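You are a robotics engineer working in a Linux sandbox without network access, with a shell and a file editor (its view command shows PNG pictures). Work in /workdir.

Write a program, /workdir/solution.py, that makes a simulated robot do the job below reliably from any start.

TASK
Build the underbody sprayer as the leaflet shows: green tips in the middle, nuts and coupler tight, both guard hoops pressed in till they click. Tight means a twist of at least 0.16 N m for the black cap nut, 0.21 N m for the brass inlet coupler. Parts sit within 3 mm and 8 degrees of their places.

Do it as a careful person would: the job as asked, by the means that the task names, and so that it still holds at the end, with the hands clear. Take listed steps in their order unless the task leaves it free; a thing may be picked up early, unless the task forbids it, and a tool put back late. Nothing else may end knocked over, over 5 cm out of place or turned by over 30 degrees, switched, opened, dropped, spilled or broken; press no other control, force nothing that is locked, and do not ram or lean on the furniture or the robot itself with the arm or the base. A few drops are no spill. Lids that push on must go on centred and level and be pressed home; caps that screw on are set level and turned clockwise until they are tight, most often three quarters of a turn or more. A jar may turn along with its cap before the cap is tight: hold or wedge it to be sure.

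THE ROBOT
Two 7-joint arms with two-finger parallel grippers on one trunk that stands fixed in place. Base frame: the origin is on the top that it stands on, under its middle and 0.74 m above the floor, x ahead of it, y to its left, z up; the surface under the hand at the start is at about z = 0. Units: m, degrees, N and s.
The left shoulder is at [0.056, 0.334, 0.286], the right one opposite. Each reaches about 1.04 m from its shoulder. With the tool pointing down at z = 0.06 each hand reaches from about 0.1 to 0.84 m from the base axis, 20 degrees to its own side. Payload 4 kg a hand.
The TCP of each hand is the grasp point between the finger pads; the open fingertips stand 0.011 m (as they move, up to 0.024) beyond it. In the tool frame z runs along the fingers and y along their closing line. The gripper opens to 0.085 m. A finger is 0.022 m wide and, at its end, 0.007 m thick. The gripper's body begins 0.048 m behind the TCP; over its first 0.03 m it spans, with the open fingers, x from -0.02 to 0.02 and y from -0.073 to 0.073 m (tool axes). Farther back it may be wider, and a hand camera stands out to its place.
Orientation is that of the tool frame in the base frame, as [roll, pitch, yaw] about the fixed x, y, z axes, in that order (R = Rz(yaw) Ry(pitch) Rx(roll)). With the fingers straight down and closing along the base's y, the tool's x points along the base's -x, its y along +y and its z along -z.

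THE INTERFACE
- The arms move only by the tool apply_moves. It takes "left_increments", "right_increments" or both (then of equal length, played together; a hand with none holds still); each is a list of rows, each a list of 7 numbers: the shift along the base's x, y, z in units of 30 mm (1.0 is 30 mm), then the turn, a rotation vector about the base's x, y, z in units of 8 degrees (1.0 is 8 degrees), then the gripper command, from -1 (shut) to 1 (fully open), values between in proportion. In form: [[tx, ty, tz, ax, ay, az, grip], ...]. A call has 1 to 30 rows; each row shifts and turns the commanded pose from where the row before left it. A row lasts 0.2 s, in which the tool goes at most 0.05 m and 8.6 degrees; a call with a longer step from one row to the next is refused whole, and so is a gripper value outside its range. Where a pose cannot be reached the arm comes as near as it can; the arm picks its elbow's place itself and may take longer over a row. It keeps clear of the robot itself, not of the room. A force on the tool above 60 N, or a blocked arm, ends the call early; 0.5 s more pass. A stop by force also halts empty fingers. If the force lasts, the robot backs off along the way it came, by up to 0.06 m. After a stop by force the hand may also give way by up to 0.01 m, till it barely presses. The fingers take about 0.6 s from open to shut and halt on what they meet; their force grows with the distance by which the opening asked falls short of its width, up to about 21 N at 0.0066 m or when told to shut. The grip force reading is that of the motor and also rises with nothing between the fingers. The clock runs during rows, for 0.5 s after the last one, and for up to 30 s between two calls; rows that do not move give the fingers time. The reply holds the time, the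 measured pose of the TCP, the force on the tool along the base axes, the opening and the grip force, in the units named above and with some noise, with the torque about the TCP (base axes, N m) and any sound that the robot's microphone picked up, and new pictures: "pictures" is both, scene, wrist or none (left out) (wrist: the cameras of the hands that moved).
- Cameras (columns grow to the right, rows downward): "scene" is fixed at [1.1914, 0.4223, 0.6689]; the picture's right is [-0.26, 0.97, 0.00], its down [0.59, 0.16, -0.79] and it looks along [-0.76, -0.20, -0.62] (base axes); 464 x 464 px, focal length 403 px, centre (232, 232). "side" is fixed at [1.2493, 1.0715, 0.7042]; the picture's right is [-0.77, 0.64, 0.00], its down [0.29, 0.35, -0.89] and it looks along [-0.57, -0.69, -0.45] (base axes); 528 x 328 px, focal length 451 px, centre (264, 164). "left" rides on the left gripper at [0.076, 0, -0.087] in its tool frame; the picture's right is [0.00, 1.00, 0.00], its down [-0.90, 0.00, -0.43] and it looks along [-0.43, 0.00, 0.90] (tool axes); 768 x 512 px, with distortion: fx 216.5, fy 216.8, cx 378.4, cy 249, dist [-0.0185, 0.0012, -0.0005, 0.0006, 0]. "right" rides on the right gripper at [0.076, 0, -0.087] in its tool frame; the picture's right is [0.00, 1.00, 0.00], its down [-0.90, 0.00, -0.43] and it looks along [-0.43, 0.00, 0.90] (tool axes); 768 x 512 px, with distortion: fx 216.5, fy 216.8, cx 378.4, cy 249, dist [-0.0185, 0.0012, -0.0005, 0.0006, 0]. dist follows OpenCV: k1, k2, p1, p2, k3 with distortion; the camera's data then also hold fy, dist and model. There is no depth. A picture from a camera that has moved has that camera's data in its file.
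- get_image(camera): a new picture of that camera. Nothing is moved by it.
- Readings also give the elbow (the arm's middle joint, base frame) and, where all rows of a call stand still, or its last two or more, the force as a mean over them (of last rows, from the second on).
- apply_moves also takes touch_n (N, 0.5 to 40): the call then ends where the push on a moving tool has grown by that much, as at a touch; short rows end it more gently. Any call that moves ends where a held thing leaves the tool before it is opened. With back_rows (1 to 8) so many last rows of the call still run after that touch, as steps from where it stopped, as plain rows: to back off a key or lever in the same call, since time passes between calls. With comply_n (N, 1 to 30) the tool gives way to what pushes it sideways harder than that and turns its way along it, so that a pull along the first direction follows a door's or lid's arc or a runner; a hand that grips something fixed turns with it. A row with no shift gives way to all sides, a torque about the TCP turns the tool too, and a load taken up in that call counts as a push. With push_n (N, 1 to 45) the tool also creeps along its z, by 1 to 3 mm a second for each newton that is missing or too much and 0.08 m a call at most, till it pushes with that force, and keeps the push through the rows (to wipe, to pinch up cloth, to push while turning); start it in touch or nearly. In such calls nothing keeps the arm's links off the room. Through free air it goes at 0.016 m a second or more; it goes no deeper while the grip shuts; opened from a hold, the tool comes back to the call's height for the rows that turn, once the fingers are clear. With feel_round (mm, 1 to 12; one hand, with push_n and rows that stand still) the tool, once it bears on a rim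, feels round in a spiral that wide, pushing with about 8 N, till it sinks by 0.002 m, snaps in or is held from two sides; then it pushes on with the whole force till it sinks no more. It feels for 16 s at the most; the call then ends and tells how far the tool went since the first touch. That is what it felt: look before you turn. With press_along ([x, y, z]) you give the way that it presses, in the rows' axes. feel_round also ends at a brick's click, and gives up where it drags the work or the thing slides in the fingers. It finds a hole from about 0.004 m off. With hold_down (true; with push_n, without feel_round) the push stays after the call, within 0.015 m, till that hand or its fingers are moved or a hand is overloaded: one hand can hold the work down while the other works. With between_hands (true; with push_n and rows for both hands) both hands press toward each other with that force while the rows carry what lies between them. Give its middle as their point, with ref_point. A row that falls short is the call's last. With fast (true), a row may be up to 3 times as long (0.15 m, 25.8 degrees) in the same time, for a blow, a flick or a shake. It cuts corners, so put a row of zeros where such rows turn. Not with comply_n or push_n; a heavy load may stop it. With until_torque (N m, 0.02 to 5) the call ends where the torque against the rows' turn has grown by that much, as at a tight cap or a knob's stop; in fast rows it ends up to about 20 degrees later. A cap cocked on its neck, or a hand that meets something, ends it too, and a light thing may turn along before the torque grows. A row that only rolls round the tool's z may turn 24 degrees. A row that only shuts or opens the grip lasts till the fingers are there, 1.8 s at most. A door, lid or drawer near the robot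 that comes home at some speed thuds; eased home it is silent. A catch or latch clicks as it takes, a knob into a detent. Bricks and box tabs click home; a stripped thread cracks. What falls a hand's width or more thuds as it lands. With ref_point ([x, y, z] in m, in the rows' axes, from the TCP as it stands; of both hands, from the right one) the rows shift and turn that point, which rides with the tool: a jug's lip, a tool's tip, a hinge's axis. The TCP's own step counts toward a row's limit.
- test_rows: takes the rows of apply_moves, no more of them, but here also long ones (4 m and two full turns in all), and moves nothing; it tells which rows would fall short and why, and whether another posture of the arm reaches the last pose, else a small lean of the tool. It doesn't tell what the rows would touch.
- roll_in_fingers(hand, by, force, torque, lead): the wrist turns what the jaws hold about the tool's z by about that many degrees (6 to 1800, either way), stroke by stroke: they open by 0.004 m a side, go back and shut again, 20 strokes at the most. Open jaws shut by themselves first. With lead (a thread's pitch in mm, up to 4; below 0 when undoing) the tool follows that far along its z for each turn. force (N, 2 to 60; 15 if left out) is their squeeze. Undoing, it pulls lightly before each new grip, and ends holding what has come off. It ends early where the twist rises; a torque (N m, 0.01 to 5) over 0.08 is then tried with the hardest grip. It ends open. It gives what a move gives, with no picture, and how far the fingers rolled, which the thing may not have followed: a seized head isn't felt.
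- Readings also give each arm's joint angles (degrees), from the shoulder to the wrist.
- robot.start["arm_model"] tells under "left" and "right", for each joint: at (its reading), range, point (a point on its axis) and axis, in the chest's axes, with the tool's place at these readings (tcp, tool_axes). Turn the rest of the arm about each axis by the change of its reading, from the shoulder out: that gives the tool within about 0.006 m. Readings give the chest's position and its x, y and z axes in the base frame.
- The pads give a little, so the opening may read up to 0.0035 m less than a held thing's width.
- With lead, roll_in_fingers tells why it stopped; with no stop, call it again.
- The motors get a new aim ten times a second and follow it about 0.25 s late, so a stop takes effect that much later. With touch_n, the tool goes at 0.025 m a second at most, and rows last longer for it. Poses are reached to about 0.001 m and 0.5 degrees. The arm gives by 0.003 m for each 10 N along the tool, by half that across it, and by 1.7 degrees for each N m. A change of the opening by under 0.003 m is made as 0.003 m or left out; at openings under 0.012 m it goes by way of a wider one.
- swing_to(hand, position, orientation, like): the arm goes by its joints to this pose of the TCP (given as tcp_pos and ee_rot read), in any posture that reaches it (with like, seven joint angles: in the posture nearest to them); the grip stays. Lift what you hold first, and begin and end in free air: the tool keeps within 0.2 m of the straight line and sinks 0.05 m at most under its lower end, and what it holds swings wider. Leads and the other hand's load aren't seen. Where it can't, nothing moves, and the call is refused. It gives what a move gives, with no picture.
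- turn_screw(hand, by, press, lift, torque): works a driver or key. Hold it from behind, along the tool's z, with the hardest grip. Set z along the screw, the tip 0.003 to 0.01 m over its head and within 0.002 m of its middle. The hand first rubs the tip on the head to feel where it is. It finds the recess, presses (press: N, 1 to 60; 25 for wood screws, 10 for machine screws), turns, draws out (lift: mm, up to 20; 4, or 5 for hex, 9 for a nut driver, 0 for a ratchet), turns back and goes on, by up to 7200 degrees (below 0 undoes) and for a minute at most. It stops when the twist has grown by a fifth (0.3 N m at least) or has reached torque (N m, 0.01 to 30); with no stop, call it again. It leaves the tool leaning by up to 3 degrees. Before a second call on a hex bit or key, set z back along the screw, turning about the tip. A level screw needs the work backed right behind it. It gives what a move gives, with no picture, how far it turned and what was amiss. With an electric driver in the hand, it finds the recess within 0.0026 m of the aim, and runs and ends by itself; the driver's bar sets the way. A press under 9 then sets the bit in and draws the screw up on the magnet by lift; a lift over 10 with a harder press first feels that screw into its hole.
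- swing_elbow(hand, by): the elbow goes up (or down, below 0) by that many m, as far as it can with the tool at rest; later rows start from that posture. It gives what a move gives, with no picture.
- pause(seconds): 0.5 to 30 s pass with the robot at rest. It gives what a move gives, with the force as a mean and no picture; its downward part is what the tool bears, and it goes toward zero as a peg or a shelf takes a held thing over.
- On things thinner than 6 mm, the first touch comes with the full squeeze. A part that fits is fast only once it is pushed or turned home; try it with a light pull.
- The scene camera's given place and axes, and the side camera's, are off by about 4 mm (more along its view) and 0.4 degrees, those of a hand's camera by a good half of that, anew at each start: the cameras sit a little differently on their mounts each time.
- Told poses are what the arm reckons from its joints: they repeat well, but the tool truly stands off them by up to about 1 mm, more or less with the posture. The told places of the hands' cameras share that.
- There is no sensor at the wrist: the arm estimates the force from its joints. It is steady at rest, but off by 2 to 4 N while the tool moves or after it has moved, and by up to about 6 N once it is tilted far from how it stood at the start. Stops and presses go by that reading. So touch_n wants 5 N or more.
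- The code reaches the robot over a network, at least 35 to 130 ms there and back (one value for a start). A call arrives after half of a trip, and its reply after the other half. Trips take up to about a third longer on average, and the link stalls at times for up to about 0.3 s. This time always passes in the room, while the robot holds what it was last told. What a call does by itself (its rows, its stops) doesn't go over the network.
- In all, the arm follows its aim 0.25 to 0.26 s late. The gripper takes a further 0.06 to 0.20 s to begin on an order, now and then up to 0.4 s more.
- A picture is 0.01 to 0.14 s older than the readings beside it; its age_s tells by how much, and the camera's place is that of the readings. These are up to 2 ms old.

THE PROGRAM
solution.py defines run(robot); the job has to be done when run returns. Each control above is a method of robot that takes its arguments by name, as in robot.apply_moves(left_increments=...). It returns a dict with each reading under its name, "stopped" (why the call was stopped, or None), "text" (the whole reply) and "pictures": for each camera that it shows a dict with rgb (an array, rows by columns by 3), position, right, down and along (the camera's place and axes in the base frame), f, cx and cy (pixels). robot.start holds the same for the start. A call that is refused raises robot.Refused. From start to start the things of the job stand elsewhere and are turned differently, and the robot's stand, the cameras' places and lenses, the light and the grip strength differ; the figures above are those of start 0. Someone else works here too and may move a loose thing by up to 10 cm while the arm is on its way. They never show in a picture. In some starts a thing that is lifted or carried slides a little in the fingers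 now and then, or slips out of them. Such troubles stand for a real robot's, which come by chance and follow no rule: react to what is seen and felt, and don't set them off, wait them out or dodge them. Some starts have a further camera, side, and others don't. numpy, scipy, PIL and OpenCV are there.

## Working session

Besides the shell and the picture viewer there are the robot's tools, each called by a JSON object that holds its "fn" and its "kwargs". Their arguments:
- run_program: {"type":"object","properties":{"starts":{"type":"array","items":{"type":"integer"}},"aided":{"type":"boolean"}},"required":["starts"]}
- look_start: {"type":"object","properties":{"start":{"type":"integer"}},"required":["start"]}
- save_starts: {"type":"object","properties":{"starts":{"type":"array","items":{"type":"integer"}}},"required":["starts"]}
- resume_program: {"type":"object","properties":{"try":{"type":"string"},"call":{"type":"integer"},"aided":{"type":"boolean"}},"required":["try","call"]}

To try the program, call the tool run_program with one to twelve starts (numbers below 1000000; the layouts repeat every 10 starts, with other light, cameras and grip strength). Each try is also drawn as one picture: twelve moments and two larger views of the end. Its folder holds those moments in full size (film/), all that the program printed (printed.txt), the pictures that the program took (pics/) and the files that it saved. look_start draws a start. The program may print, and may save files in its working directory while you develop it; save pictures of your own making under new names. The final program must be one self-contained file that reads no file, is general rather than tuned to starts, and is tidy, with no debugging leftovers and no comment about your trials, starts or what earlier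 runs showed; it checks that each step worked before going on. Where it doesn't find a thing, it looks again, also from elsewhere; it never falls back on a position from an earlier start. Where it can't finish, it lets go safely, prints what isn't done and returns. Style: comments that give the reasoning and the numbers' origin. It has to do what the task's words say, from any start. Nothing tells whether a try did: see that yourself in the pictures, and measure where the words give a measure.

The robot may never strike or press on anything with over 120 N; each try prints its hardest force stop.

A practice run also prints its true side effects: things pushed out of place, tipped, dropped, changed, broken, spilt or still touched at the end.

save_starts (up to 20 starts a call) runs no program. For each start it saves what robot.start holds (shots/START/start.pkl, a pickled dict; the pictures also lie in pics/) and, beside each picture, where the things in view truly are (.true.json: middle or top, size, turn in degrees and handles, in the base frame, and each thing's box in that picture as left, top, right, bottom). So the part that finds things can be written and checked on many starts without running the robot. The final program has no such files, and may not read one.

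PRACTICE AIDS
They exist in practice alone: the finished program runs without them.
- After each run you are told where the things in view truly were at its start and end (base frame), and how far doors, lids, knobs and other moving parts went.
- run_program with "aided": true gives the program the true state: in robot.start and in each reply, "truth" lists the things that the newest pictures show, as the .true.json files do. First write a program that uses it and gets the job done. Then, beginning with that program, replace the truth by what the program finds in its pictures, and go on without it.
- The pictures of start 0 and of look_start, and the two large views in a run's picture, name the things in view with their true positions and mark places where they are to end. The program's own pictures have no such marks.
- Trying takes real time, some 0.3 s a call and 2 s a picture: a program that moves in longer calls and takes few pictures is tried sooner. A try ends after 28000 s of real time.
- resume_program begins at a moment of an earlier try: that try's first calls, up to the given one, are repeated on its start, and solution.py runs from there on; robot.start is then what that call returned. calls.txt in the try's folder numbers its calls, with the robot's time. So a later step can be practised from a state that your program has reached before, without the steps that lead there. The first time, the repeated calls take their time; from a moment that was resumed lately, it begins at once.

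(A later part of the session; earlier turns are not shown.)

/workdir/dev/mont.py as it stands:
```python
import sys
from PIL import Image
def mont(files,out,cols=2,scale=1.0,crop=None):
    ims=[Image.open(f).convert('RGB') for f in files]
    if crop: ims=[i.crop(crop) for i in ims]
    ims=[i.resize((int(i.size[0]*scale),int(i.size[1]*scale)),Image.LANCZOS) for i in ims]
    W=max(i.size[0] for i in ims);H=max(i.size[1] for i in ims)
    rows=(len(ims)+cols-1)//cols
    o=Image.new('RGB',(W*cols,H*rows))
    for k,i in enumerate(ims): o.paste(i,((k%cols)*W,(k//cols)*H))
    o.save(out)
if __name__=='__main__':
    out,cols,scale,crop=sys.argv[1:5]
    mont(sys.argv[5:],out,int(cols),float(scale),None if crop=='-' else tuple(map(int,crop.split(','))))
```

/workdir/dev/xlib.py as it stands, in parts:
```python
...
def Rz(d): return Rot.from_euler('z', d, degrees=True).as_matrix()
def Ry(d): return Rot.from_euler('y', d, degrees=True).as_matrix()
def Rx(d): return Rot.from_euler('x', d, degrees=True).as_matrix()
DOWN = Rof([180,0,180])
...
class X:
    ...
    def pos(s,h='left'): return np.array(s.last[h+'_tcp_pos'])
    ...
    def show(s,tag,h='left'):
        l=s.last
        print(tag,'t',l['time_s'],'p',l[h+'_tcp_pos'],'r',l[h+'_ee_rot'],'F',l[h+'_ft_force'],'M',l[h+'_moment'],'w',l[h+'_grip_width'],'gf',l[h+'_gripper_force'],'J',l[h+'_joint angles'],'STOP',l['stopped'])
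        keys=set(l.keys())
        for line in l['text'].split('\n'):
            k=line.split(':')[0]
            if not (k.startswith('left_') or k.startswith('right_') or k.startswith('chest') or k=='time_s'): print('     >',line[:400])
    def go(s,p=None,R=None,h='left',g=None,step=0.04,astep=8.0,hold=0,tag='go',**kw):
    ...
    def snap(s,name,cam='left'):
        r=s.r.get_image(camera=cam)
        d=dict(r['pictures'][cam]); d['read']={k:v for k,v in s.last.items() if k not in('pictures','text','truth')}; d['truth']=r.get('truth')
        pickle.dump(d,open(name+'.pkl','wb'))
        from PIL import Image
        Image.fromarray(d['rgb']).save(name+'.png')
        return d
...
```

View /workdir/v/a.png

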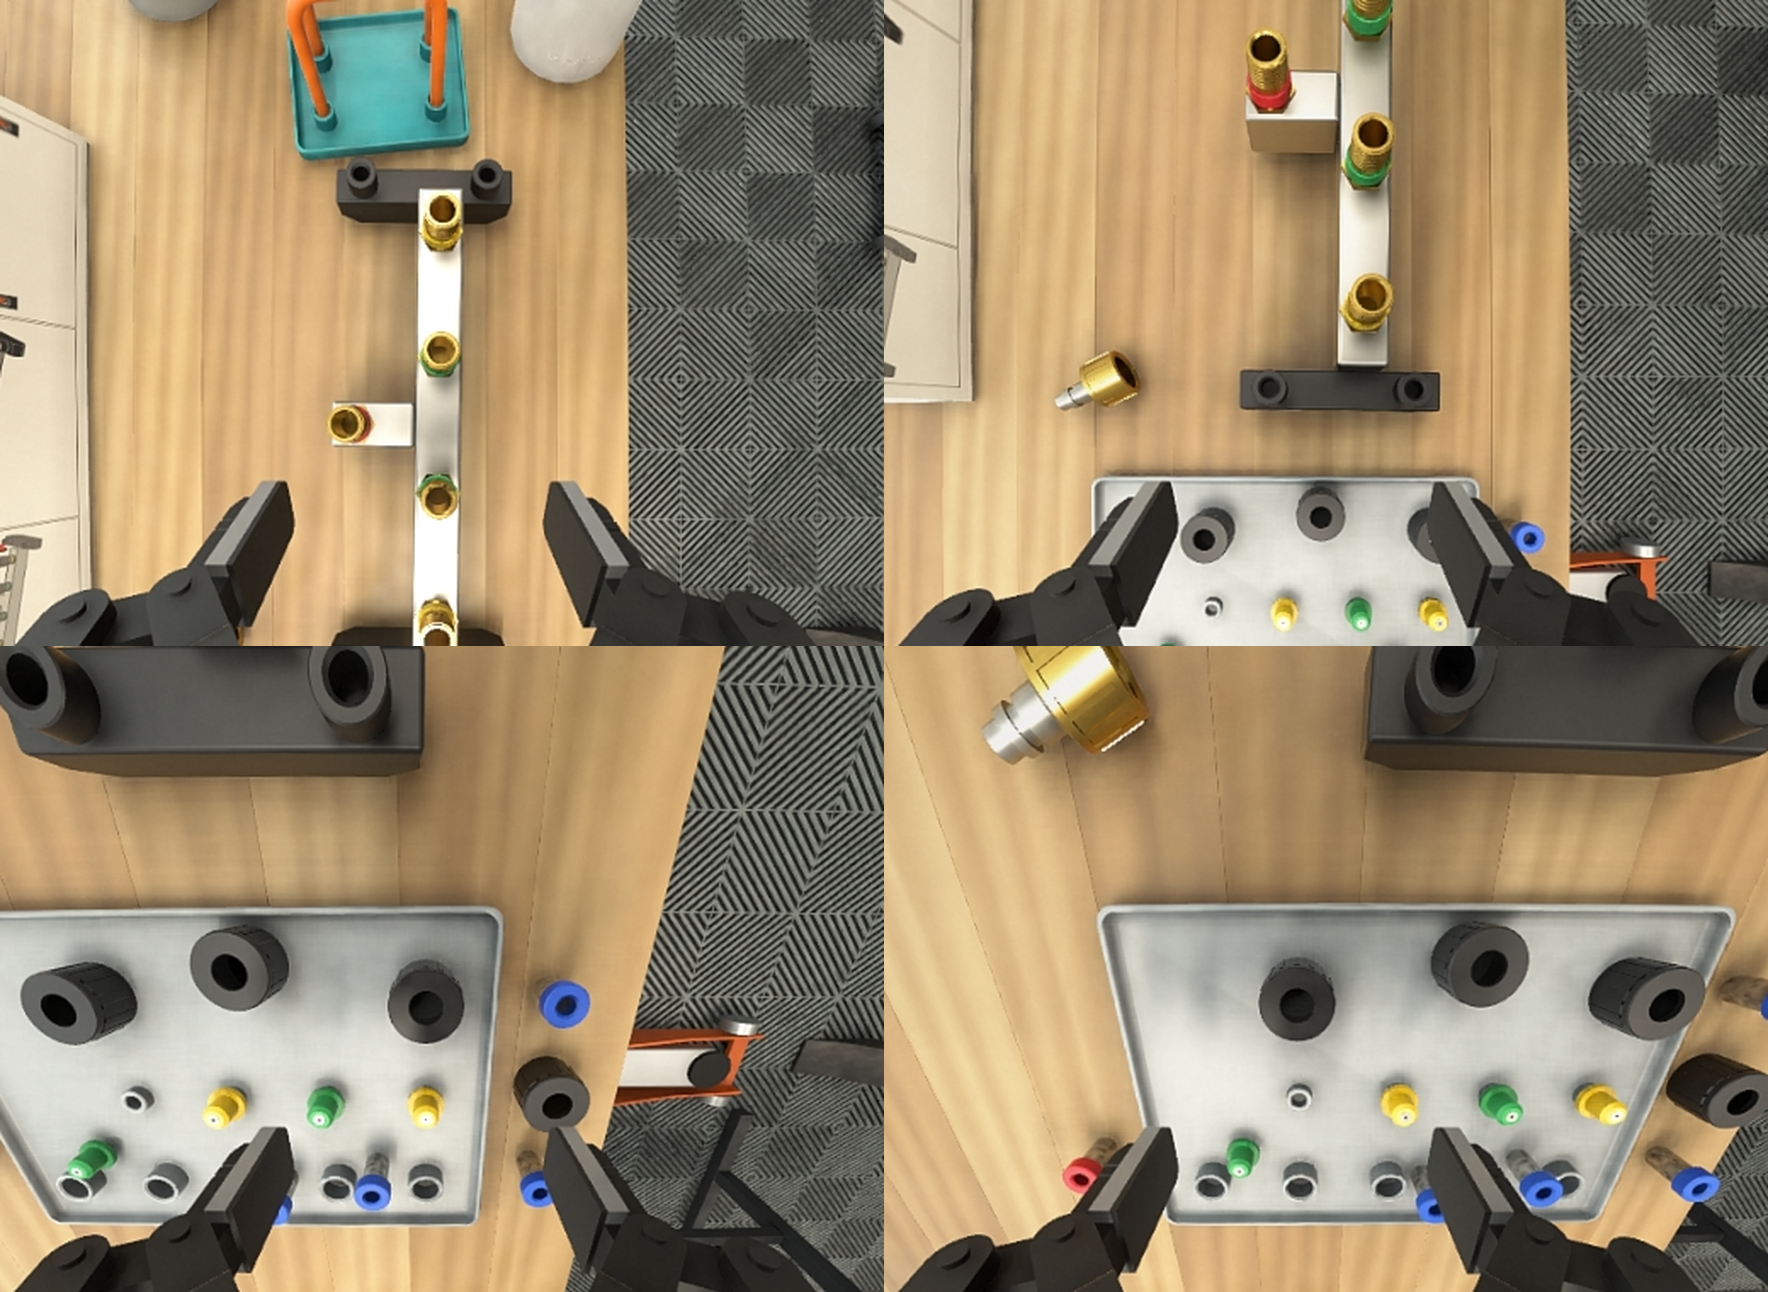

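View /workdir/v/b.png

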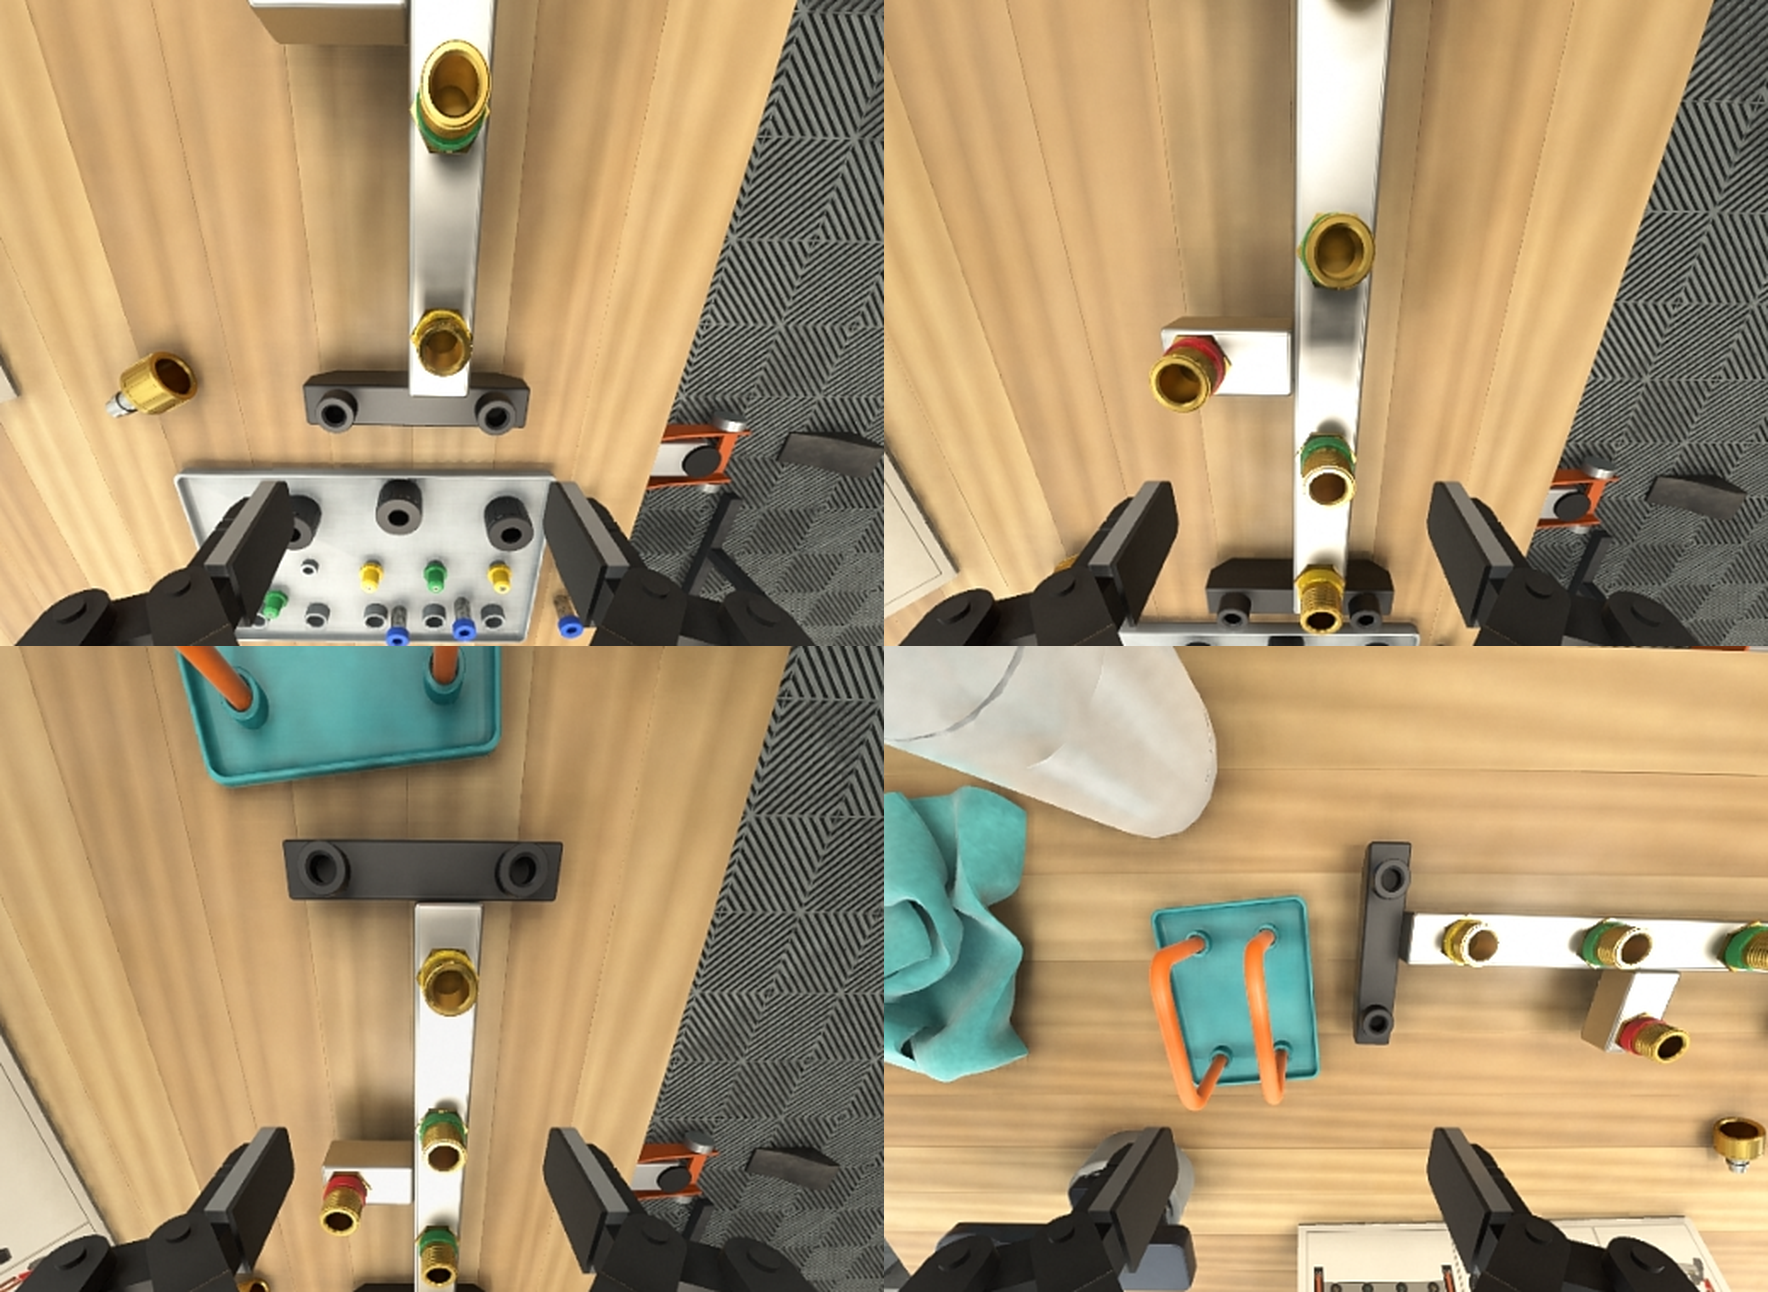

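```bash
cd /workdir; cat > /tmp/a.py <<'E'
import pickle,glob,numpy as np
from scipy.spatial.transform import Rotation as Rot
np.set_printoptions(precision=4,suppress=True,linewidth=200)
def rel(p,rd,h):
    R=Rot.from_euler('xyz',rd[h+'_ee_rot'],degrees=True).as_matrix(); t=np.array(rd[h+'_tcp_pos'])
    C=np.array([p['right'],p['down'],p['along']]).T
    return R.T@(p['position']-t)*1000, Rot.from_matrix(R.T@C).as_euler('zyx',degrees=True), p['f'],p['fy'],p['cx'],p['cy'],p['dist'],p['rgb'].shape
for f in sorted(glob.glob('runs/003_start0/*.pkl')):
    p=pickle.load(open(f,'rb')); print(f[-10:],*rel(p,p['read'],'left')[:2])
for s in [0,1,2,3,5,6,7,8,9,10,11,12]:
    d=pickle.load(open(f'shots/{s}/start.pkl','rb'))
    for h in ['left','right']: print(s,h,*rel(d['pictures'][h],d,h))
    print('   ',d['left_joint angles'],d['right_joint angles'],d['right_elbow'])
E
python3 /tmp/a.py
```

```text
0/bar1.pkl [ 75.2186  -0.1512 -86.6526] [ 89.9879 -25.5682  -0.0619]
0/bar2.pkl [ 75.4996  -0.7383 -86.762 ] [ 89.9085 -25.5552  -0.1552]
0/bar3.pkl [ 76.2046  -0.6972 -86.5695] [ 90.0495 -25.4764   0.0653]
0/bar4.pkl [ 75.5981  -0.3616 -86.6018] [ 90.014  -25.486    0.0404]
/coup1.pkl [ 75.2509   0.2169 -86.2338] [ 89.9485 -25.5251  -0.0188]
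/hoop1.pkl [ 74.6563  -0.219  -86.8108] [ 90.001  -25.4073  -0.3622]
/leaf1.pkl [ 75.6965   0.155  -86.3646] [ 89.9825 -25.5376  -0.159 ]
/leaf2.pkl [ 75.3635   0.1052 -86.6881] [ 90.03   -25.4639  -0.0937]
/leaf3.pkl [ 75.1832  -0.0237 -86.5885] [ 90.0212 -25.3995   0.0205]
/tray1.pkl [ 75.3669  -0.2513 -86.6992] [ 89.9974 -25.5458   0.027 ]
/tray2.pkl [ 75.4523   0.0891 -87.0684] [ 89.86   -25.7268  -0.0708]
/tray3.pkl [ 75.7496  -0.7485 -86.2374] [ 90.0682 -25.4965   0.1502]
0 left [ 75.55    -0.3679 -86.432 ] [ 89.9919 -25.5835   0.0324] 216.5 216.8 378.4 249.0 [-0.0185  0.0012 -0.0005  0.0006  0.    ] (512, 768, 3)
0 right [ 76.2   0.5 -88.8] [ 89.9385 -25.5747  -0.0325] 216.5 216.8 378.4 249.0 [-0.0185  0.0012 -0.0005  0.0006  0.    ] (512, 768, 3)
    [-48.4, 27.9, -72.3, 99.6, 27.8, 73.1, 149.6] [37.7, 18.4, -6.8, 90.0, 2.3, 71.8, 135.1] [0.168, -0.2541, 0.6851]
1 left [ 75.3489  -0.1    -86.6316] [ 90.0308 -25.3966  -0.05  ] 216.5 216.8 378.4 249.0 [-0.0185  0.0012 -0.0005  0.0006  0.    ] (512, 768, 3)
1 right [ 76.1  -0.5 -89. ] [ 90.0446 -25.4683  -0.0833] 216.5 216.8 378.4 249.0 [-0.0185  0.0012 -0.0005  0.0006  0.    ] (512, 768, 3)
    [124.2, -28.7, 79.3, 98.7, 28.2, 87.4, 132.2] [44.5, 18.3, -0.4, 74.6, 0.1, 87.1, 135.1] [0.158, -0.2411, 0.6848]
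2 left [ 75.6   0.6 -86.8] [ 89.9719 -25.4555  -0.0299] 216.5 216.8 378.4 249.0 [-0.0185  0.0012 -0.0005  0.0006  0.    ] (512, 768, 3)
2 right [ 75.7  -0.7 -88.8] [ 90.027  -25.3914  -0.0003] 216.5 216.8 378.4 249.0 [-0.0185  0.0012 -0.0005  0.0006  0.    ] (512, 768, 3)
    [28.0, 28.4, 59.1, 90.4, -25.0, 75.4, -145.6] [40.6, 15.4, -2.1, 79.8, 0.6, 84.8, 137.2] [0.148, -0.261, 0.6918]
3 left [ 75.699    0.0282 -86.5023] [ 90.0153 -25.4627  -0.0277] 216.5 216.8 378.4 249.0 [-0.0185  0.0012 -0.0005  0.0006  0.    ] (512, 768, 3)
3 right [ 75.7  -0.8 -88.8] [ 90.0258 -25.4914  -0.0184] 216.5 216.8 378.4 249.0 [-0.0185  0.0012 -0.0005  0.0006  0.    ] (512, 768, 3)
    [125.0, -45.3, 80.0, 92.2, 44.4, 95.3, 136.2] [37.7, 17.5, -6.8, 87.6, 2.1, 75.0, 135.3] [0.1629, -0.2579, 0.6869]
5 left [ 75.4   0.2 -87. ] [ 90.1206 -25.4683  -0.0148] 216.5 216.8 378.4 249.0 [-0.0185  0.0012 -0.0005  0.0006  0.    ] (512, 768, 3)
5 right [ 76.   -0.6 -88.5] [ 90.0975 -25.417    0.0185] 216.5 216.8 378.4 249.0 [-0.0185  0.0012 -0.0005  0.0006  0.    ] (512, 768, 3)
    [4.0, 19.2, 33.0, 82.6, -10.4, 81.2, -150.9] [33.5, 16.7, -11.0, 89.0, 3.2, 74.7, 135.2] [0.1629, -0.269, 0.6892]
6 left [ 75.9994   0.2815 -86.6006] [ 89.9535 -25.3913  -0.001 ] 216.5 216.8 378.4 249.0 [-0.0185  0.0012 -0.0005  0.0006  0.    ] (512, 768, 3)
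6 right [ 74.6  -0.7 -88.6] [ 90.0174 -25.3914   0.0644] 216.5 216.8 378.4 249.0 [-0.0185  0.0012 -0.0005  0.0006  0.    ] (512, 768, 3)
    [122.0, -33.8, 71.8, 99.8, 31.9, 91.7, 127.4] [9.7, 20.2, -28.1, 79.3, 9.4, 82.8, 142.4] [0.202, -0.3119, 0.6819]
7 left [ 75.4   0.2 -86.5] [ 89.9669 -25.471   -0.0266] 216.5 216.8 378.4 249.0 [-0.0185  0.0012 -0.0005  0.0006  0.    ] (512, 768, 3)
7 right [ 76.2542  -0.6541 -88.266 ] [ 90.0187 -25.4606  -0.0174] 216.5 216.8 378.4 249.0 [-0.0185  0.0012 -0.0005  0.0006  0.    ] (512, 768, 3)
    [9.4, 25.0, 55.8, 75.9, -20.5, 89.4, -136.0] [33.9, 15.8, -10.8, 82.6, 2.9, 82.0, 135.3] [0.1571, -0.2709, 0.6911]
8 left [ 75.5481  -0.3321 -86.832 ] [ 89.9715 -25.4299  -0.0049] 216.5 216.8 378.4 249.0 [-0.0185  0.0012 -0.0005  0.0006  0.    ] (512, 768, 3)
8 right [ 76.3   0.5 -88.8] [ 89.9733 -25.4811  -0.0239] 216.5 216.8 378.4 249.0 [-0.0185  0.0012 -0.0005  0.0006  0.    ] (512, 768, 3)
    [17.9, 28.4, 58.2, 80.3, -23.9, 84.3, -140.5] [46.3, 20.2, 0.3, 76.7, -0.1, 83.1, 134.0] [0.1639, -0.2289, 0.6809]
9 left [ 75.9  -0.1 -86.4] [ 90.0503 -25.4094   0.0776] 216.5 216.8 378.4 249.0 [-0.0185  0.0012 -0.0005  0.0006  0.    ] (512, 768, 3)
9 right [ 76.5  -0.4 -88.5] [ 90.0196 -25.3734  -0.0048] 216.5 216.8 378.4 249.0 [-0.0185  0.0012 -0.0005  0.0006  0.    ] (512, 768, 3)
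    [30.0, 15.6, 66.5, 99.1, -14.8, 75.0, -140.4] [37.8, 16.7, -6.8, 83.1, 2.0, 80.3, 135.3] [0.158, -0.2599, 0.6888]
10 left [ 75.2482  -0.2519 -87.0312] [ 89.9737 -25.4427  -0.0426] 216.5 216.8 378.4 249.0 [-0.0185  0.0012 -0.0005  0.0006  0.    ] (512, 768, 3)
10 right [ 76.2006  -0.112  -88.8003] [ 90.0223 -25.4376  -0.017 ] 216.5 216.8 378.4 249.0 [-0.0185  0.0012 -0.0005  0.0006  0.    ] (512, 768, 3)
    [-51.7, 30.6, -83.7, 91.7, 30.4, 85.3, 146.2] [38.5, 17.8, -6.2, 86.4, 1.8, 75.9, 135.2] [0.163, -0.255, 0.6871]
11 left [ 75.4   0.1 -86.4] [ 90.066  -25.4555   0.0114] 216.5 216.8 378.4 249.0 [-0.0185  0.0012 -0.0005  0.0006  0.    ] (512, 768, 3)
11 right [ 76.5  -0.6 -88.5] [ 90.0619 -25.4222  -0.0067] 216.5 216.8 378.4 249.0 [-0.0185  0.0012 -0.0005  0.0006  0.    ] (512, 768, 3)
    [-58.7, 33.4, -109.3, 95.5, 31.5, 95.8, 129.5] [43.7, 18.4, -1.2, 78.6, 0.4, 83.1, 135.1] [0.1589, -0.2421, 0.6849]
12 left [ 75.9   0.7 -86.6] [ 90.0723 -25.5554   0.1333] 216.5 216.8 378.4 249.0 [-0.0185  0.0012 -0.0005  0.0006  0.    ] (512, 768, 3)
12 right [ 75.5451  -0.745  -88.8334] [ 90.1543 -25.4862   0.1586] 216.5 216.8 378.4 249.0 [-0.0185  0.0012 -0.0005  0.0006  0.    ] (512, 768, 3)
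    [5.8, 22.5, 38.4, 90.4, -14.5, 72.1, -145.2] [48.0, 20.4, 2.5, 75.9, -0.9, 83.6, 134.3] [0.1623, -0.2239, 0.68]
```

```bash
cd /workdir; cat >> dev/xlib.py <<'E'
def fk(model,q,chest=(0,0,0.2858)):
    R=np.eye(3); t=np.zeros(3); pts=[]
    for a,p,q0,qq in zip(model['axis'],model['point'],model['at'],q):
        a=np.array(a);p=np.array(p)
        pts.append(R@p+t+chest)
        Ri=Rot.from_rotvec(a/np.linalg.norm(a)*(qq-q0),degrees=True).as_matrix()
        t=t+R@(p-Ri@p); R=R@Ri
    return R@np.array(model['tcp'])+t+chest, R@np.array(model['tool_axes']).T, np.array(pts)
def eul(R): return [float(a) for a in Rot.from_matrix(R).as_euler('xyz',degrees=True)]
def swing(x,h,q):
    p,R,_=fk(x.r.start['arm_model'][h],q)
    x.last=x.r.swing_to(hand=h,position=[float(a) for a in p],orientation=eul(R),like=[float(a) for a in q]); x.show('swing',h)
def tool(yaw,tilt=0):
    # yaw: azimuth of tool x (camera side); tilt>0: fingers lean toward camera side
    return Rz(yaw)@Ry(-tilt)@Rx(180)
def park(x):
    p=x.pos('right'); x.go([p[0],p[1],0.42],h='right')
    swing(x,'right',[20,-5,0,95,0,90,135])
E
sed -i "s/d\['read'\]={k:v for k,v in s.last.items()/d['read']={k:v for k,v in r.items()/" dev/xlib.py
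cat > /tmp/a.py <<'E'
import sys; sys.path.insert(0,'dev')
from xlib import *
np.set_printoptions(precision=4,suppress=True,linewidth=200)
d=pickle.load(open('shots/0/start.pkl','rb'))
m=d['arm_model']
for q in ([20,-5,0,95,0,90,135],[0]*7): print(*fk(m['right'],q),sep='\n')
for q in ([0]*7,[0,25,0,85,0,70,0],[0,25,0,85,0,70,90],[15,25,0,85,0,70,15],[-48.4, 27.9, -72.3, 99.6, 27.8, 73.1, 149.6]): print(q,*fk(m['left'],q),sep='\n')
print(tool(180),DOWN,tool(0,20))
E
python3 /tmp/a.py
```

```text
[ 0.3205 -0.2338  0.3956]
[[-0.9063  0.4226  0.0001]
 [ 0.4226  0.9063  0.0001]
 [-0.      0.0001 -1.    ]]
[[ 0.06   -0.33    0.1575]
 [ 0.0618 -0.3351  0.2858]
 [ 0.0468 -0.3473  0.4954]
 [ 0.0273 -0.3476  0.705 ]
 [ 0.221  -0.2704  0.705 ]
 [ 0.3205 -0.234   0.7051]
 [ 0.3204 -0.2338  0.5376]]
[ 0.0599 -0.3286  1.3304]
[[-1.     -0.0001 -0.0001]
 [ 0.0001 -1.      0.    ]
 [-0.0001  0.      1.    ]]
[[ 0.06   -0.33    0.1575]
 [ 0.06   -0.3354  0.2858]
 [ 0.06   -0.3417  0.4962]
 [ 0.06   -0.3354  0.7066]
 [ 0.0599 -0.329   0.915 ]
 [ 0.0599 -0.3289  1.0209]
 [ 0.0599 -0.3286  1.1884]]
[0, 0, 0, 0, 0, 0, 0]
[0.0603 0.3287 1.3304]
[[-1.     -0.0003  0.    ]
 [ 0.0003 -1.      0.0001]
 [-0.0001  0.0002  1.    ]]
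[[0.06   0.33   0.1575]
 [0.06   0.3354 0.2858]
 [0.06   0.3418 0.4962]
 [0.0601 0.3353 0.7066]
 [0.0601 0.329  0.915 ]
 [0.0601 0.3288 1.0209]
 [0.0602 0.3287 1.1883]]
[0, 25, 0, 85, 0, 70, 0]
[0.5331 0.3286 0.2501]
[[ 1.      0.     -0.    ]
 [-0.     -1.     -0.    ]
 [ 0.0001 -0.0001 -1.    ]]
[[0.06   0.33   0.1575]
 [0.06   0.3354 0.2858]
 [0.1489 0.3418 0.4765]
 [0.2379 0.3353 0.6672]
 [0.4337 0.3289 0.5958]
 [0.5333 0.3288 0.5596]
 [0.5332 0.3286 0.3922]]
[0, 25, 0, 85, 0, 70, 90]
[0.5332 0.3287 0.2501]
[[-0.     -1.     -0.    ]
 [-1.     -0.     -0.    ]
 [ 0.0001 -0.0001 -1.    ]]
[[0.06   0.33   0.1575]
 [0.06   0.3354 0.2858]
 [0.1489 0.3418 0.4765]
 [0.2379 0.3353 0.6672]
 [0.4337 0.3289 0.5958]
 [0.5333 0.3288 0.5596]
 [0.5332 0.3286 0.3922]]
[15, 25, 0, 85, 0, 70, 15]
[0.5167 0.2062 0.2501]
[[ 0.866  -0.5    -0.    ]
 [-0.5    -0.866  -0.    ]
 [ 0.0001 -0.0001 -1.    ]]
[[0.06   0.33   0.1575]
 [0.0614 0.3352 0.2858]
 [0.1489 0.3184 0.4765]
 [0.2332 0.2891 0.6672]
 [0.4207 0.2323 0.5958]
 [0.5168 0.2063 0.5596]
 [0.5167 0.2062 0.3922]]
[-48.4, 27.9, -72.3, 99.6, 27.8, 73.1, 149.6]
[0.4384 0.3218 0.2634]
[[-1.     -0.0006  0.0033]
 [-0.0006  1.     -0.0007]
 [-0.0032 -0.0008 -1.    ]]
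[[0.06   0.33   0.1575]
 [0.056  0.3336 0.2858]
 [0.1166 0.4114 0.4717]
 [0.1798 0.4797 0.6606]
 [0.3499 0.3735 0.6034]
 [0.4374 0.3221 0.5729]
 [0.4379 0.3219 0.4055]]
[[-1.  0.  0.]
 [ 0.  1.  0.]
 [ 0.  0. -1.]] [[-1.  0.  0.]
 [ 0.  1.  0.]
 [ 0.  0. -1.]] [[ 0.9397 -0.      0.342 ]
 [ 0.     -1.     -0.    ]
 [ 0.342   0.     -0.9397]]
```

```bash
cd /workdir; cat > dev/e2.py <<'E'
def run(robot):
    x=X(robot)
    p=x.pos('right'); x.go([p[0],p[1],0.42],h='right')
    x.go([0.45,0.33,0.3])
    swing(x,'left',[0,25,0,85,0,70,0])
    # look at the left gripper with the right camera
    x.go([0.42,0.0,0.42],tool(225,0),h='right')
    x.go([0.42,0.02,0.38],tool(270,-45),h='right')
    x.go([0.45,0.2,0.22],tool(0)); x.snap('g0','right')
    x.go([0.45,0.2,0.22],tool(-90)); x.snap('g1','right')
    x.go([0.45,0.2,0.22],tool(0),g=-1,hold=3); x.snap('g2','right'); x.snap('g2l')
    x.go([0.45,0.33,0.3],tool(0),g=1)
    x.go([0.40,-0.03,0.42],tool(180),h='right')
    swing(x,'right',[20,-5,0,95,0,90,135])
    k=0
    for p,yaw,t in [([.39,.21,.22],0,0),([.39,.21,.22],90,0),([.39,.21,.22],-90,0),([.39,.21,.13],-60,0),([.39,.21,.13],0,0),([.39,.21,.13],70,0),
        ([.52,.22,.115],90,0),([.52,.22,.115],0,0),([.56,.21,.10],-80,0),([.52,.23,.10],-90,-25),([.39,.17,.11],-90,-30),([.39,.17,.11],-90,0),([.27,.22,.12],0,0),([.27,.22,.12],0,-20),([.22,.20,.16],0,-15),([.22,.20,.17],-60,-15),([.22,.20,.17],60,-15),
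        ([.5,.2,.2],0,0),([.58,.05,.12],0,0),([.57,.04,.06],0,0),([.57,.04,.06],60,0),([.57,.04,.06],120,0),([.6,.1,.12],60,0),([.66,.12,.07],0,0),([.72,.12,.06],0,15),([.74,.03,.06],-20,25),([.72,.27,.07],0,15),([.72,.33,.06],0,15),([.72,.33,.06],90,0),([.70,.30,.06],90,-30),([.66,.17,.16],0,0),([.66,.17,.2],0,20)]:
        x.go(p,tool(yaw,t),hold=2); x.snap('m%02d'%k); k+=1
E
cat dev/xlib.py dev/e2.py > solution.py
```

```text
(no output)
```

{"fn": "run_program", "kwargs": {"starts": [0], "aided": true}}

```text
start 0: the program ran to its end; ended at 116 s after 79 calls; force stops 0; side effects: none; picture: runs/004_start0/film.png
truly, at the start (base frame, m): spray bar middle [0.39, 0.21, 0.039], turned 179.0 degrees; blue strainer middle [0.767, 0.335, 0.016], turned 61.0 degrees; yellow spray tip middle [0.722, 0.274, 0.016], turned -90.0 degrees; blue strainer middle [0.665, 0.332, 0.016], turned 132.0 degrees; green spray tip middle [0.722, 0.222, 0.016], turned -90.0 degrees; blue strainer middle [0.776, 0.191, 0.02], turned -173.0 degrees; green spray tip middle [0.756, 0.086, 0.015], turned -4.0 degrees; blue strainer middle [0.765, 0.246, 0.02], turned 151.0 degrees; yellow spray tip middle [0.722, 0.17, 0.016], turned -90.0 degrees; red strainer middle [0.759, 0.003, 0.016], turned 93.0 degrees; black cap nut middle [0.666, 0.274, 0.017], turned -90.0 degrees; black cap nut middle [0.716, 0.338, 0.013], turned 39.0 degrees; black cap nut middle [0.651, 0.195, 0.017], turned -46.0 degrees; black cap nut middle [0.666, 0.118, 0.017], turned -90.0 degrees; brass inlet coupler middle [0.565, 0.037, 0.016], turned -64.0 degrees; orange guard hoop middle [0.137, 0.177, 0.053], turned -175.0 degrees
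truly, at the end (base frame, m): spray bar middle [0.39, 0.21, 0.039], turned 179.0 degrees; blue strainer middle [0.767, 0.335, 0.016], turned 61.0 degrees; yellow spray tip middle [0.722, 0.274, 0.016], turned -90.0 degrees; blue strainer middle [0.665, 0.332, 0.016], turned 132.0 degrees; green spray tip middle [0.722, 0.222, 0.016], turned -90.0 degrees; blue strainer middle [0.776, 0.191, 0.02], turned -173.0 degrees; green spray tip middle [0.756, 0.086, 0.015], turned -4.0 degrees; blue strainer middle [0.765, 0.246, 0.02], turned 151.0 degrees; yellow spray tip middle [0.722, 0.17, 0.016], turned -90.0 degrees; red strainer middle [0.759, 0.003, 0.016], turned 93.0 degrees; black cap nut middle [0.666, 0.274, 0.017], turned -90.0 degrees; black cap nut middle [0.716, 0.338, 0.013], turned 39.0 degrees; black cap nut middle [0.651, 0.195, 0.017], turned -46.0 degrees; black cap nut middle [0.666, 0.118, 0.017], turned -90.0 degrees; brass inlet coupler middle [0.565, 0.037, 0.016], turned -64.0 degrees; orange guard hoop middle [0.137, 0.177, 0.053], turned -175.0 degrees
> left joints allow a turn about the tool's z of: [290.0, -130.0]
     > stops so far: 1
go t 97.5 p [0.6606, 0.1203, 0.071] r [-179.7, -0.1, -0.3] F [-1.0, -1.2, 0.3] M [0.09, -0.12, 0.04] w 0.0852 gf 0.0 J [40.8, 65.5, 56.9, 60.0, -51.2, 77.0, 7.5] STOP None
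     > left joints allow a turn about the tool's z of: [210.0, -190.0]
     > stops so far: 1
go t 99.1 p [0.7195, 0.1197, 0.0604] r [179.9, -15.1, 0.3] F [0.4, 1.5, 1.8] M [-0.27, 0.19, -0.12] w 0.0852 gf 0.1 J [44.1, 65.9, 58.5, 67.1, -57.5, 58.9, 11.9] STOP None
     > left joints allow a turn about the tool's z of: [220.0, -190.0]
     > stops so far: 1
go t 101.0 p [0.7399, 0.0301, 0.0595] r [179.7, -25.0, -20.1] F [0.1, 1.3, 0.8] M [-0.28, 0.17, -0.09] w 0.0852 gf 0.0 J [46.8, 64.8, 51.6, 68.6, -64.3, 46.6, 33.1] STOP None
     > left joints allow a turn about the tool's z of: [210.0, -210.0]
     > stops so far: 1
go t 103.6 p [0.7205, 0.2701, 0.0695] r [-179.8, -14.8, -0.4] F [-1.6, 0.6, 0.5] M [-0.06, -0.21, -0.03] w 0.0852 gf 0.0 J [32.2, 61.4, 56.6, 75.4, -59.3, 56.7, 31.2] STOP None
     > left joints allow a turn about the tool's z of: [220.0, -210.0]
     > stops so far: 1
go t 105.2 p [0.7198, 0.3303, 0.0605] r [-180.0, -14.9, 0.3] F [-1.2, -1.1, 1.5] M [0.18, -0.11, -0.03] w 0.0852 gf 0.1 J [25.7, 60.9, 54.1, 76.9, -59.9, 55.0, 37.6] STOP None
     > left joints allow a turn about the tool's z of: [210.0, -220.0]
     > stops so far: 1
go t 108.8 p [0.7196, 0.33, 0.0602] r [-180.0, -0.4, 89.8] F [-0.2, 1.9, 1.0] M [-0.23, 0.04, -0.02] w 0.0852 gf 0.1 J [21.3, 72.3, 67.6, 52.6, -62.0, 83.9, -63.5] STOP None
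     > left joints allow a turn about the tool's z of: [280.0, -110.0]
     > stops so far: 1
go t 110.8 p [0.7003, 0.3, 0.0601] r [-179.9, 30.1, 90.1] F [-0.9, 2.1, -0.5] M [-0.27, -0.03, 0.02] w 0.0852 gf 0.1 J [8.0, 70.4, 53.0, 56.4, -75.7, 92.0, -50.9] STOP None
     > left joints allow a turn about the tool's z of: [230.0, -120.0]
     > stops so far: 1
go t 114.5 p [0.6594, 0.1705, 0.1604] r [179.8, 0.2, 0.2] F [-1.6, -0.3, 2.8] M [0.02, -0.24, 0.02] w 0.0852 gf 0.1 J [37.5, 58.6, 61.0, 58.6, -48.6, 85.5, 10.8] STOP None
     > left joints allow a turn about the tool's z of: [200.0, -190.0]
     > stops so far: 1
go t 116.3 p [0.6599, 0.1695, 0.2001] r [-179.9, -19.8, 0.0] F [1.1, 1.6, 0.8] M [-0.31, 0.13, -0.06] w 0.0852 gf 0.1 J [52.2, 47.8, 66.3, 83.5, -50.5, 58.4, 19.1] STOP None
     > left joints allow a turn about the tool's z of: [230.0, -200.0]
     > stops so far: 1
```

```bash
cd /workdir; grep -v "allow a turn\|stops so far" runs/004_start0/printed.txt | cut -c1-230 | head -42; r=runs/004_start0; python3 dev/mont.py v/a.png 2 1.2 - $r/g0.png $r/g1.png $r/g2.png $r/g2l.png
```

```text
go t 1.4 p [0.3737, -0.0377, 0.4203] r [179.9, 0.1, 180.0] F [-2.1, 0.0, 0.7] M [0.02, -0.33, -0.06] w 0.0852 gf 0.0 J [37.3, 16.4, -8.2, 66.5, 2.3, 97.1, 135.2] STOP None
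go t 2.2 p [0.4502, 0.3296, 0.3003] r [-179.9, 0.2, -179.9] F [0.4, 1.1, 1.5] M [-0.21, 0.02, -0.04] w 0.0852 gf 0.1 J [-48.8, 27.4, -73.1, 92.7, 26.6, 79.7, 152.5] STOP None
swing t 10.6 p [0.5331, 0.3286, 0.2499] r [179.9, 0.0, 0.0] F [-0.1, 0.6, 1.4] M [-0.08, -0.04, 0.1] w 0.0852 gf 0.0 J [-0.7, 25.0, -1.0, 85.0, 0.4, 70.0, -0.4] STOP None
go t 12.5 p [0.4205, -0.0001, 0.4203] r [-180.0, 0.1, -134.9] F [-0.4, 0.1, -0.3] M [-0.09, 0.02, -0.11] w 0.0852 gf 0.0 J [30.5, 27.2, -23.9, 52.2, 10.9, 102.3, 175.5] STOP None
go t 14.7 p [0.4201, 0.0129, 0.3936] r [176.0, 27.9, -108.3] F [-0.1, 1.2, -1.5] M [-0.18, -0.06, -0.01] w 0.0852 gf 0.0 J [-17.5, 44.4, -102.5, 83.8, 43.0, 75.0, 175.5] STOP stopped in row 7 (right hand): the arm was blocked (upp
     > the right upper arm leant on something, up to 27 N
     > stopped in row 7 (right hand): the arm was blocked (upper arm on something outside); the commanded pose is now the measured one
go t 16.2 p [0.4496, 0.1995, 0.22] r [-180.0, -0.1, 0.0] F [-0.3, 0.7, 2.4] M [-0.01, 0.06, 0.07] w 0.0852 gf 0.1 J [14.9, 19.1, -4.6, 100.4, 1.8, 60.5, -20.1] STOP None
     > the right upper arm leant on something, up to 9 N
go t 19.4 p [0.4502, 0.2003, 0.2207] r [-179.7, -0.1, -90.1] F [-0.8, -0.8, 1.0] M [0.1, -0.13, -0.1] w 0.0852 gf 0.1 J [0.7, 20.8, -23.7, 99.9, 9.4, 61.0, 62.6] STOP None
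     > the right upper arm leant on something, up to 9 N
go t 23.3 p [0.4503, 0.1996, 0.2191] r [179.6, 0.0, 0.0] F [0.5, 0.9, 2.4] M [-0.1, 0.12, -0.01] w 0.0 gf 16.9 J [14.6, 19.2, -4.5, 100.3, 1.2, 60.4, -19.5] STOP None
     > the right upper arm leant on something, up to 8 N
go t 25.3 p [0.4494, 0.3308, 0.2999] r [-179.9, 0.0, 0.0] F [0.0, 0.5, 1.2] M [-0.01, 0.01, 0.04] w 0.0852 gf 0.0 J [0.1, 12.0, 0.4, 94.2, 0.0, 73.8, 0.3] STOP None
     > the right upper arm leant on something, up to 11 N
go t 27.9 p [0.4007, -0.0302, 0.4196] r [-180.0, 0.1, 179.8] F [-2.4, 0.9, -0.1] M [-0.29, -0.21, -0.09] w 0.0852 gf 0.0 J [8.0, 32.6, -70.3, 60.1, 31.8, 105.1, 114.1] STOP None
     > the right upper arm leant on something, up to 6 N
swing t 31.8 p [0.3204, -0.234, 0.3958] r [180.0, 0.2, 154.9] F [1.1, 1.4, -0.1] M [-0.26, 0.23, 0.01] w 0.0852 gf 0.0 J [18.7, -5.1, -1.2, 95.0, 0.0, 90.0, 135.0] STOP None
go t 33.6 p [0.3902, 0.2107, 0.2205] r [-179.9, 0.2, 0.0] F [0.7, 0.8, 0.9] M [-0.12, 0.14, 0.02] w 0.0852 gf 0.1 J [14.3, 12.1, -6.4, 110.2, 1.6, 58.0, -21.4] STOP None
go t 37.2 p [0.3907, 0.21, 0.2202] r [179.9, 0.0, 90.2] F [-0.9, 1.8, 1.0] M [-0.25, -0.18, -0.03] w 0.0852 gf 0.0 J [25.6, 11.6, 6.9, 110.7, -1.7, 57.6, -108.1] STOP None
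go t 42.2 p [0.3898, 0.2097, 0.2201] r [-179.9, 0.2, -124.4] F [-0.1, -0.2, 1.8] M [0.12, 0.0, 0.04] w 0.0852 gf 0.1 J [65.0, 75.2, 128.8, 112.2, -58.5, 117.5, -175.2] STOP None
     > left hand out of reach, approached as far as the arm can: row 19 (row 19: joint 6, 7 at its end (1 is at the shoulder); short by 0.001 m and 3.0 degrees)
go t 43.2 p [0.3895, 0.2111, 0.219] r [-179.9, -0.1, -123.9] F [-0.3, 0.0, 1.6] M [0.09, -0.01, 0.08] w 0.0852 gf 0.0 J [64.7, 75.2, 128.6, 112.4, -58.4, 117.5, -175.4] STOP None
     > left hand out of reach, approached as far as the arm can: row 1 (row 1: joint 6, 7 at its end (1 is at the shoulder); short by 0.009 m and 7.0 degrees)
go t 44.3 p [0.3892, 0.2118, 0.2186] r [-179.9, 0.0, -123.9] F [0.5, 0.6, 1.4] M [-0.04, 0.05, 0.03] w 0.0852 gf 0.1 J [64.7, 75.2, 128.6, 112.5, -58.4, 117.4, -175.3] STOP None
     > left hand out of reach, approached as far as the arm can: row 1 (row 1: joint 6, 7 at its end (1 is at the shoulder); short by 0.005 m and 7.0 degrees)
go t 49.7 p [0.3891, 0.2098, 0.1311] r [-179.8, 0.2, 70.4] F [-1.6, 1.4, 1.3] M [-0.18, -0.22, 0.03] w 0.0852 gf 0.1 J [73.0, 47.7, 86.9, 120.8, -52.9, 68.0, -31.3] STOP None
go t 51.8 p [0.5199, 0.2203, 0.1144] r [180.0, -0.2, 89.9] F [0.5, 0.1, 1.0] M [-0.02, 0.0, -0.05] w 0.0852 gf 0.0 J [55.5, 59.0, 80.7, 98.8, -59.9, 77.4, -52.5] STOP None
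go t 55.4 p [0.5198, 0.22, 0.1156] r [180.0, 0.0, -0.1] F [0.1, 2.3, 1.8] M [-0.32, 0.13, 0.02] w 0.0852 gf 0.0 J [50.3, 47.8, 63.4, 98.7, -47.2, 64.6, 28.0] STOP None
go t 58.6 p [0.5602, 0.21, 0.0999] r [179.8, 0.0, -80.0] F [0.8, -0.3, 2.5] M [0.11, 0.15, -0.17] w 0.0852 gf 0.1 J [38.3, 45.6, 43.0, 90.0, -34.9, 58.7, 94.8] STOP None
go t 60.6 p [0.5195, 0.2302, 0.1] r [-179.9, 25.0, -89.8] F [0.2, -2.3, 2.0] M [0.32, 0.03, 0.01] w 0.0852 gf 0.0 J [56.4, 52.2, 53.1, 91.9, -17.6, 59.0, 85.4] STOP None
go t 62.7 p [0.3898, 0.1702, 0.1093] r [-179.8, 29.8, -90.0] F [0.2, -1.1, 0.7] M [0.09, -0.05, 0.04] w 0.0852 gf 0.1 J [78.7, 49.0, 57.5, 104.7, -15.3, 60.3, 72.2] STOP None
go t 64.7 p [0.3907, 0.1702, 0.1105] r [179.8, -0.1, -90.4] F [-0.3, 1.8, 1.6] M [-0.26, -0.09, 0.05] w 0.0852 gf 0.1 J [58.8, 29.8, 46.0, 118.8, -31.1, 44.1, 97.0] STOP None
go t 68.3 p [0.2689, 0.2202, 0.1199] r [-179.7, 0.1, 0.2] F [0.9, -0.2, 0.8] M [0.03, 0.1, 0.02] w 0.0852 gf 0.1 J [90.3, 27.5, 84.6, 140.5, -40.4, 44.5, 24.7] STOP None
go t 70.2 p [0.2699, 0.2203, 0.1199] r [179.9, 19.9, 0.0] F [1.8, -0.6, 1.7] M [0.24, 0.22, 0.1] w 0.0852 gf 0.1 J [66.8, 38.1, 70.0, 125.8, -36.7, 68.0, 27.7] STOP None
go t 72.1 p [0.22, 0.2001, 0.1604] r [179.8, 15.1, 0.2] F [-0.5, 0.9, 0.4] M [-0.07, -0.16, 0.08] w 0.0852 gf 0.0 J [91.1, 26.4, 84.8, 132.1, -30.2, 65.5, 14.1] STOP None
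go t 74.9 p [0.2207, 0.2001, 0.1695] r [-179.9, 15.0, -60.2] F [0.9, 0.2, 1.5] M [-0.03, 0.13, 0.02] w 0.0852 gf 0.1 J [102.9, 18.5, 72.8, 129.5, -11.6, 58.6, 38.5] STOP None
go t 79.4 p [0.2206, 0.1999, 0.1698] r [-179.8, 15.2, 60.0] F [-0.3, 1.2, 0.4] M [-0.1, 0.06, 0.07] w 0.0852 gf 0.1 J [94.0, 31.6, 109.9, 140.1, -40.9, 71.9, -17.5] STOP None
go t 82.2 p [0.5003, 0.2002, 0.1997] r [179.6, -0.1, 0.1] F [-0.3, 0.5, 1.4] M [-0.09, -0.1, 0.03] w 0.0852 gf 0.0 J [57.1, 39.7, 69.2, 95.1, -39.1, 73.0, 19.9] STOP None
go t 84.5 p [0.5794, 0.05, 0.1204] r [-179.9, 0.1, 0.1] F [-0.1, 0.0, 1.9] M [-0.04, -0.01, 0.09] w 0.0852 gf 0.0 J [55.0, 58.3, 61.0, 70.7, -49.5, 77.7, 2.6] STOP None
go t 86.1 p [0.5699, 0.04, 0.0605] r [179.9, 0.0, -0.3] F [-0.2, 0.3, 2.0] M [-0.06, -0.01, -0.09] w 0.0852 gf 0.1 J [56.0, 61.8, 57.5, 74.9, -52.1, 70.5, 4.1] STOP None
go t 89.0 p [0.5703, 0.0398, 0.0597] r [-179.8, -0.2, 60.1] F [-2.0, 1.2, 2.5] M [-0.2, -0.22, 0.05] w 0.0852 gf 0.1 J [59.0, 66.7, 67.8, 74.6, -60.6, 76.8, -52.7] STOP None
```

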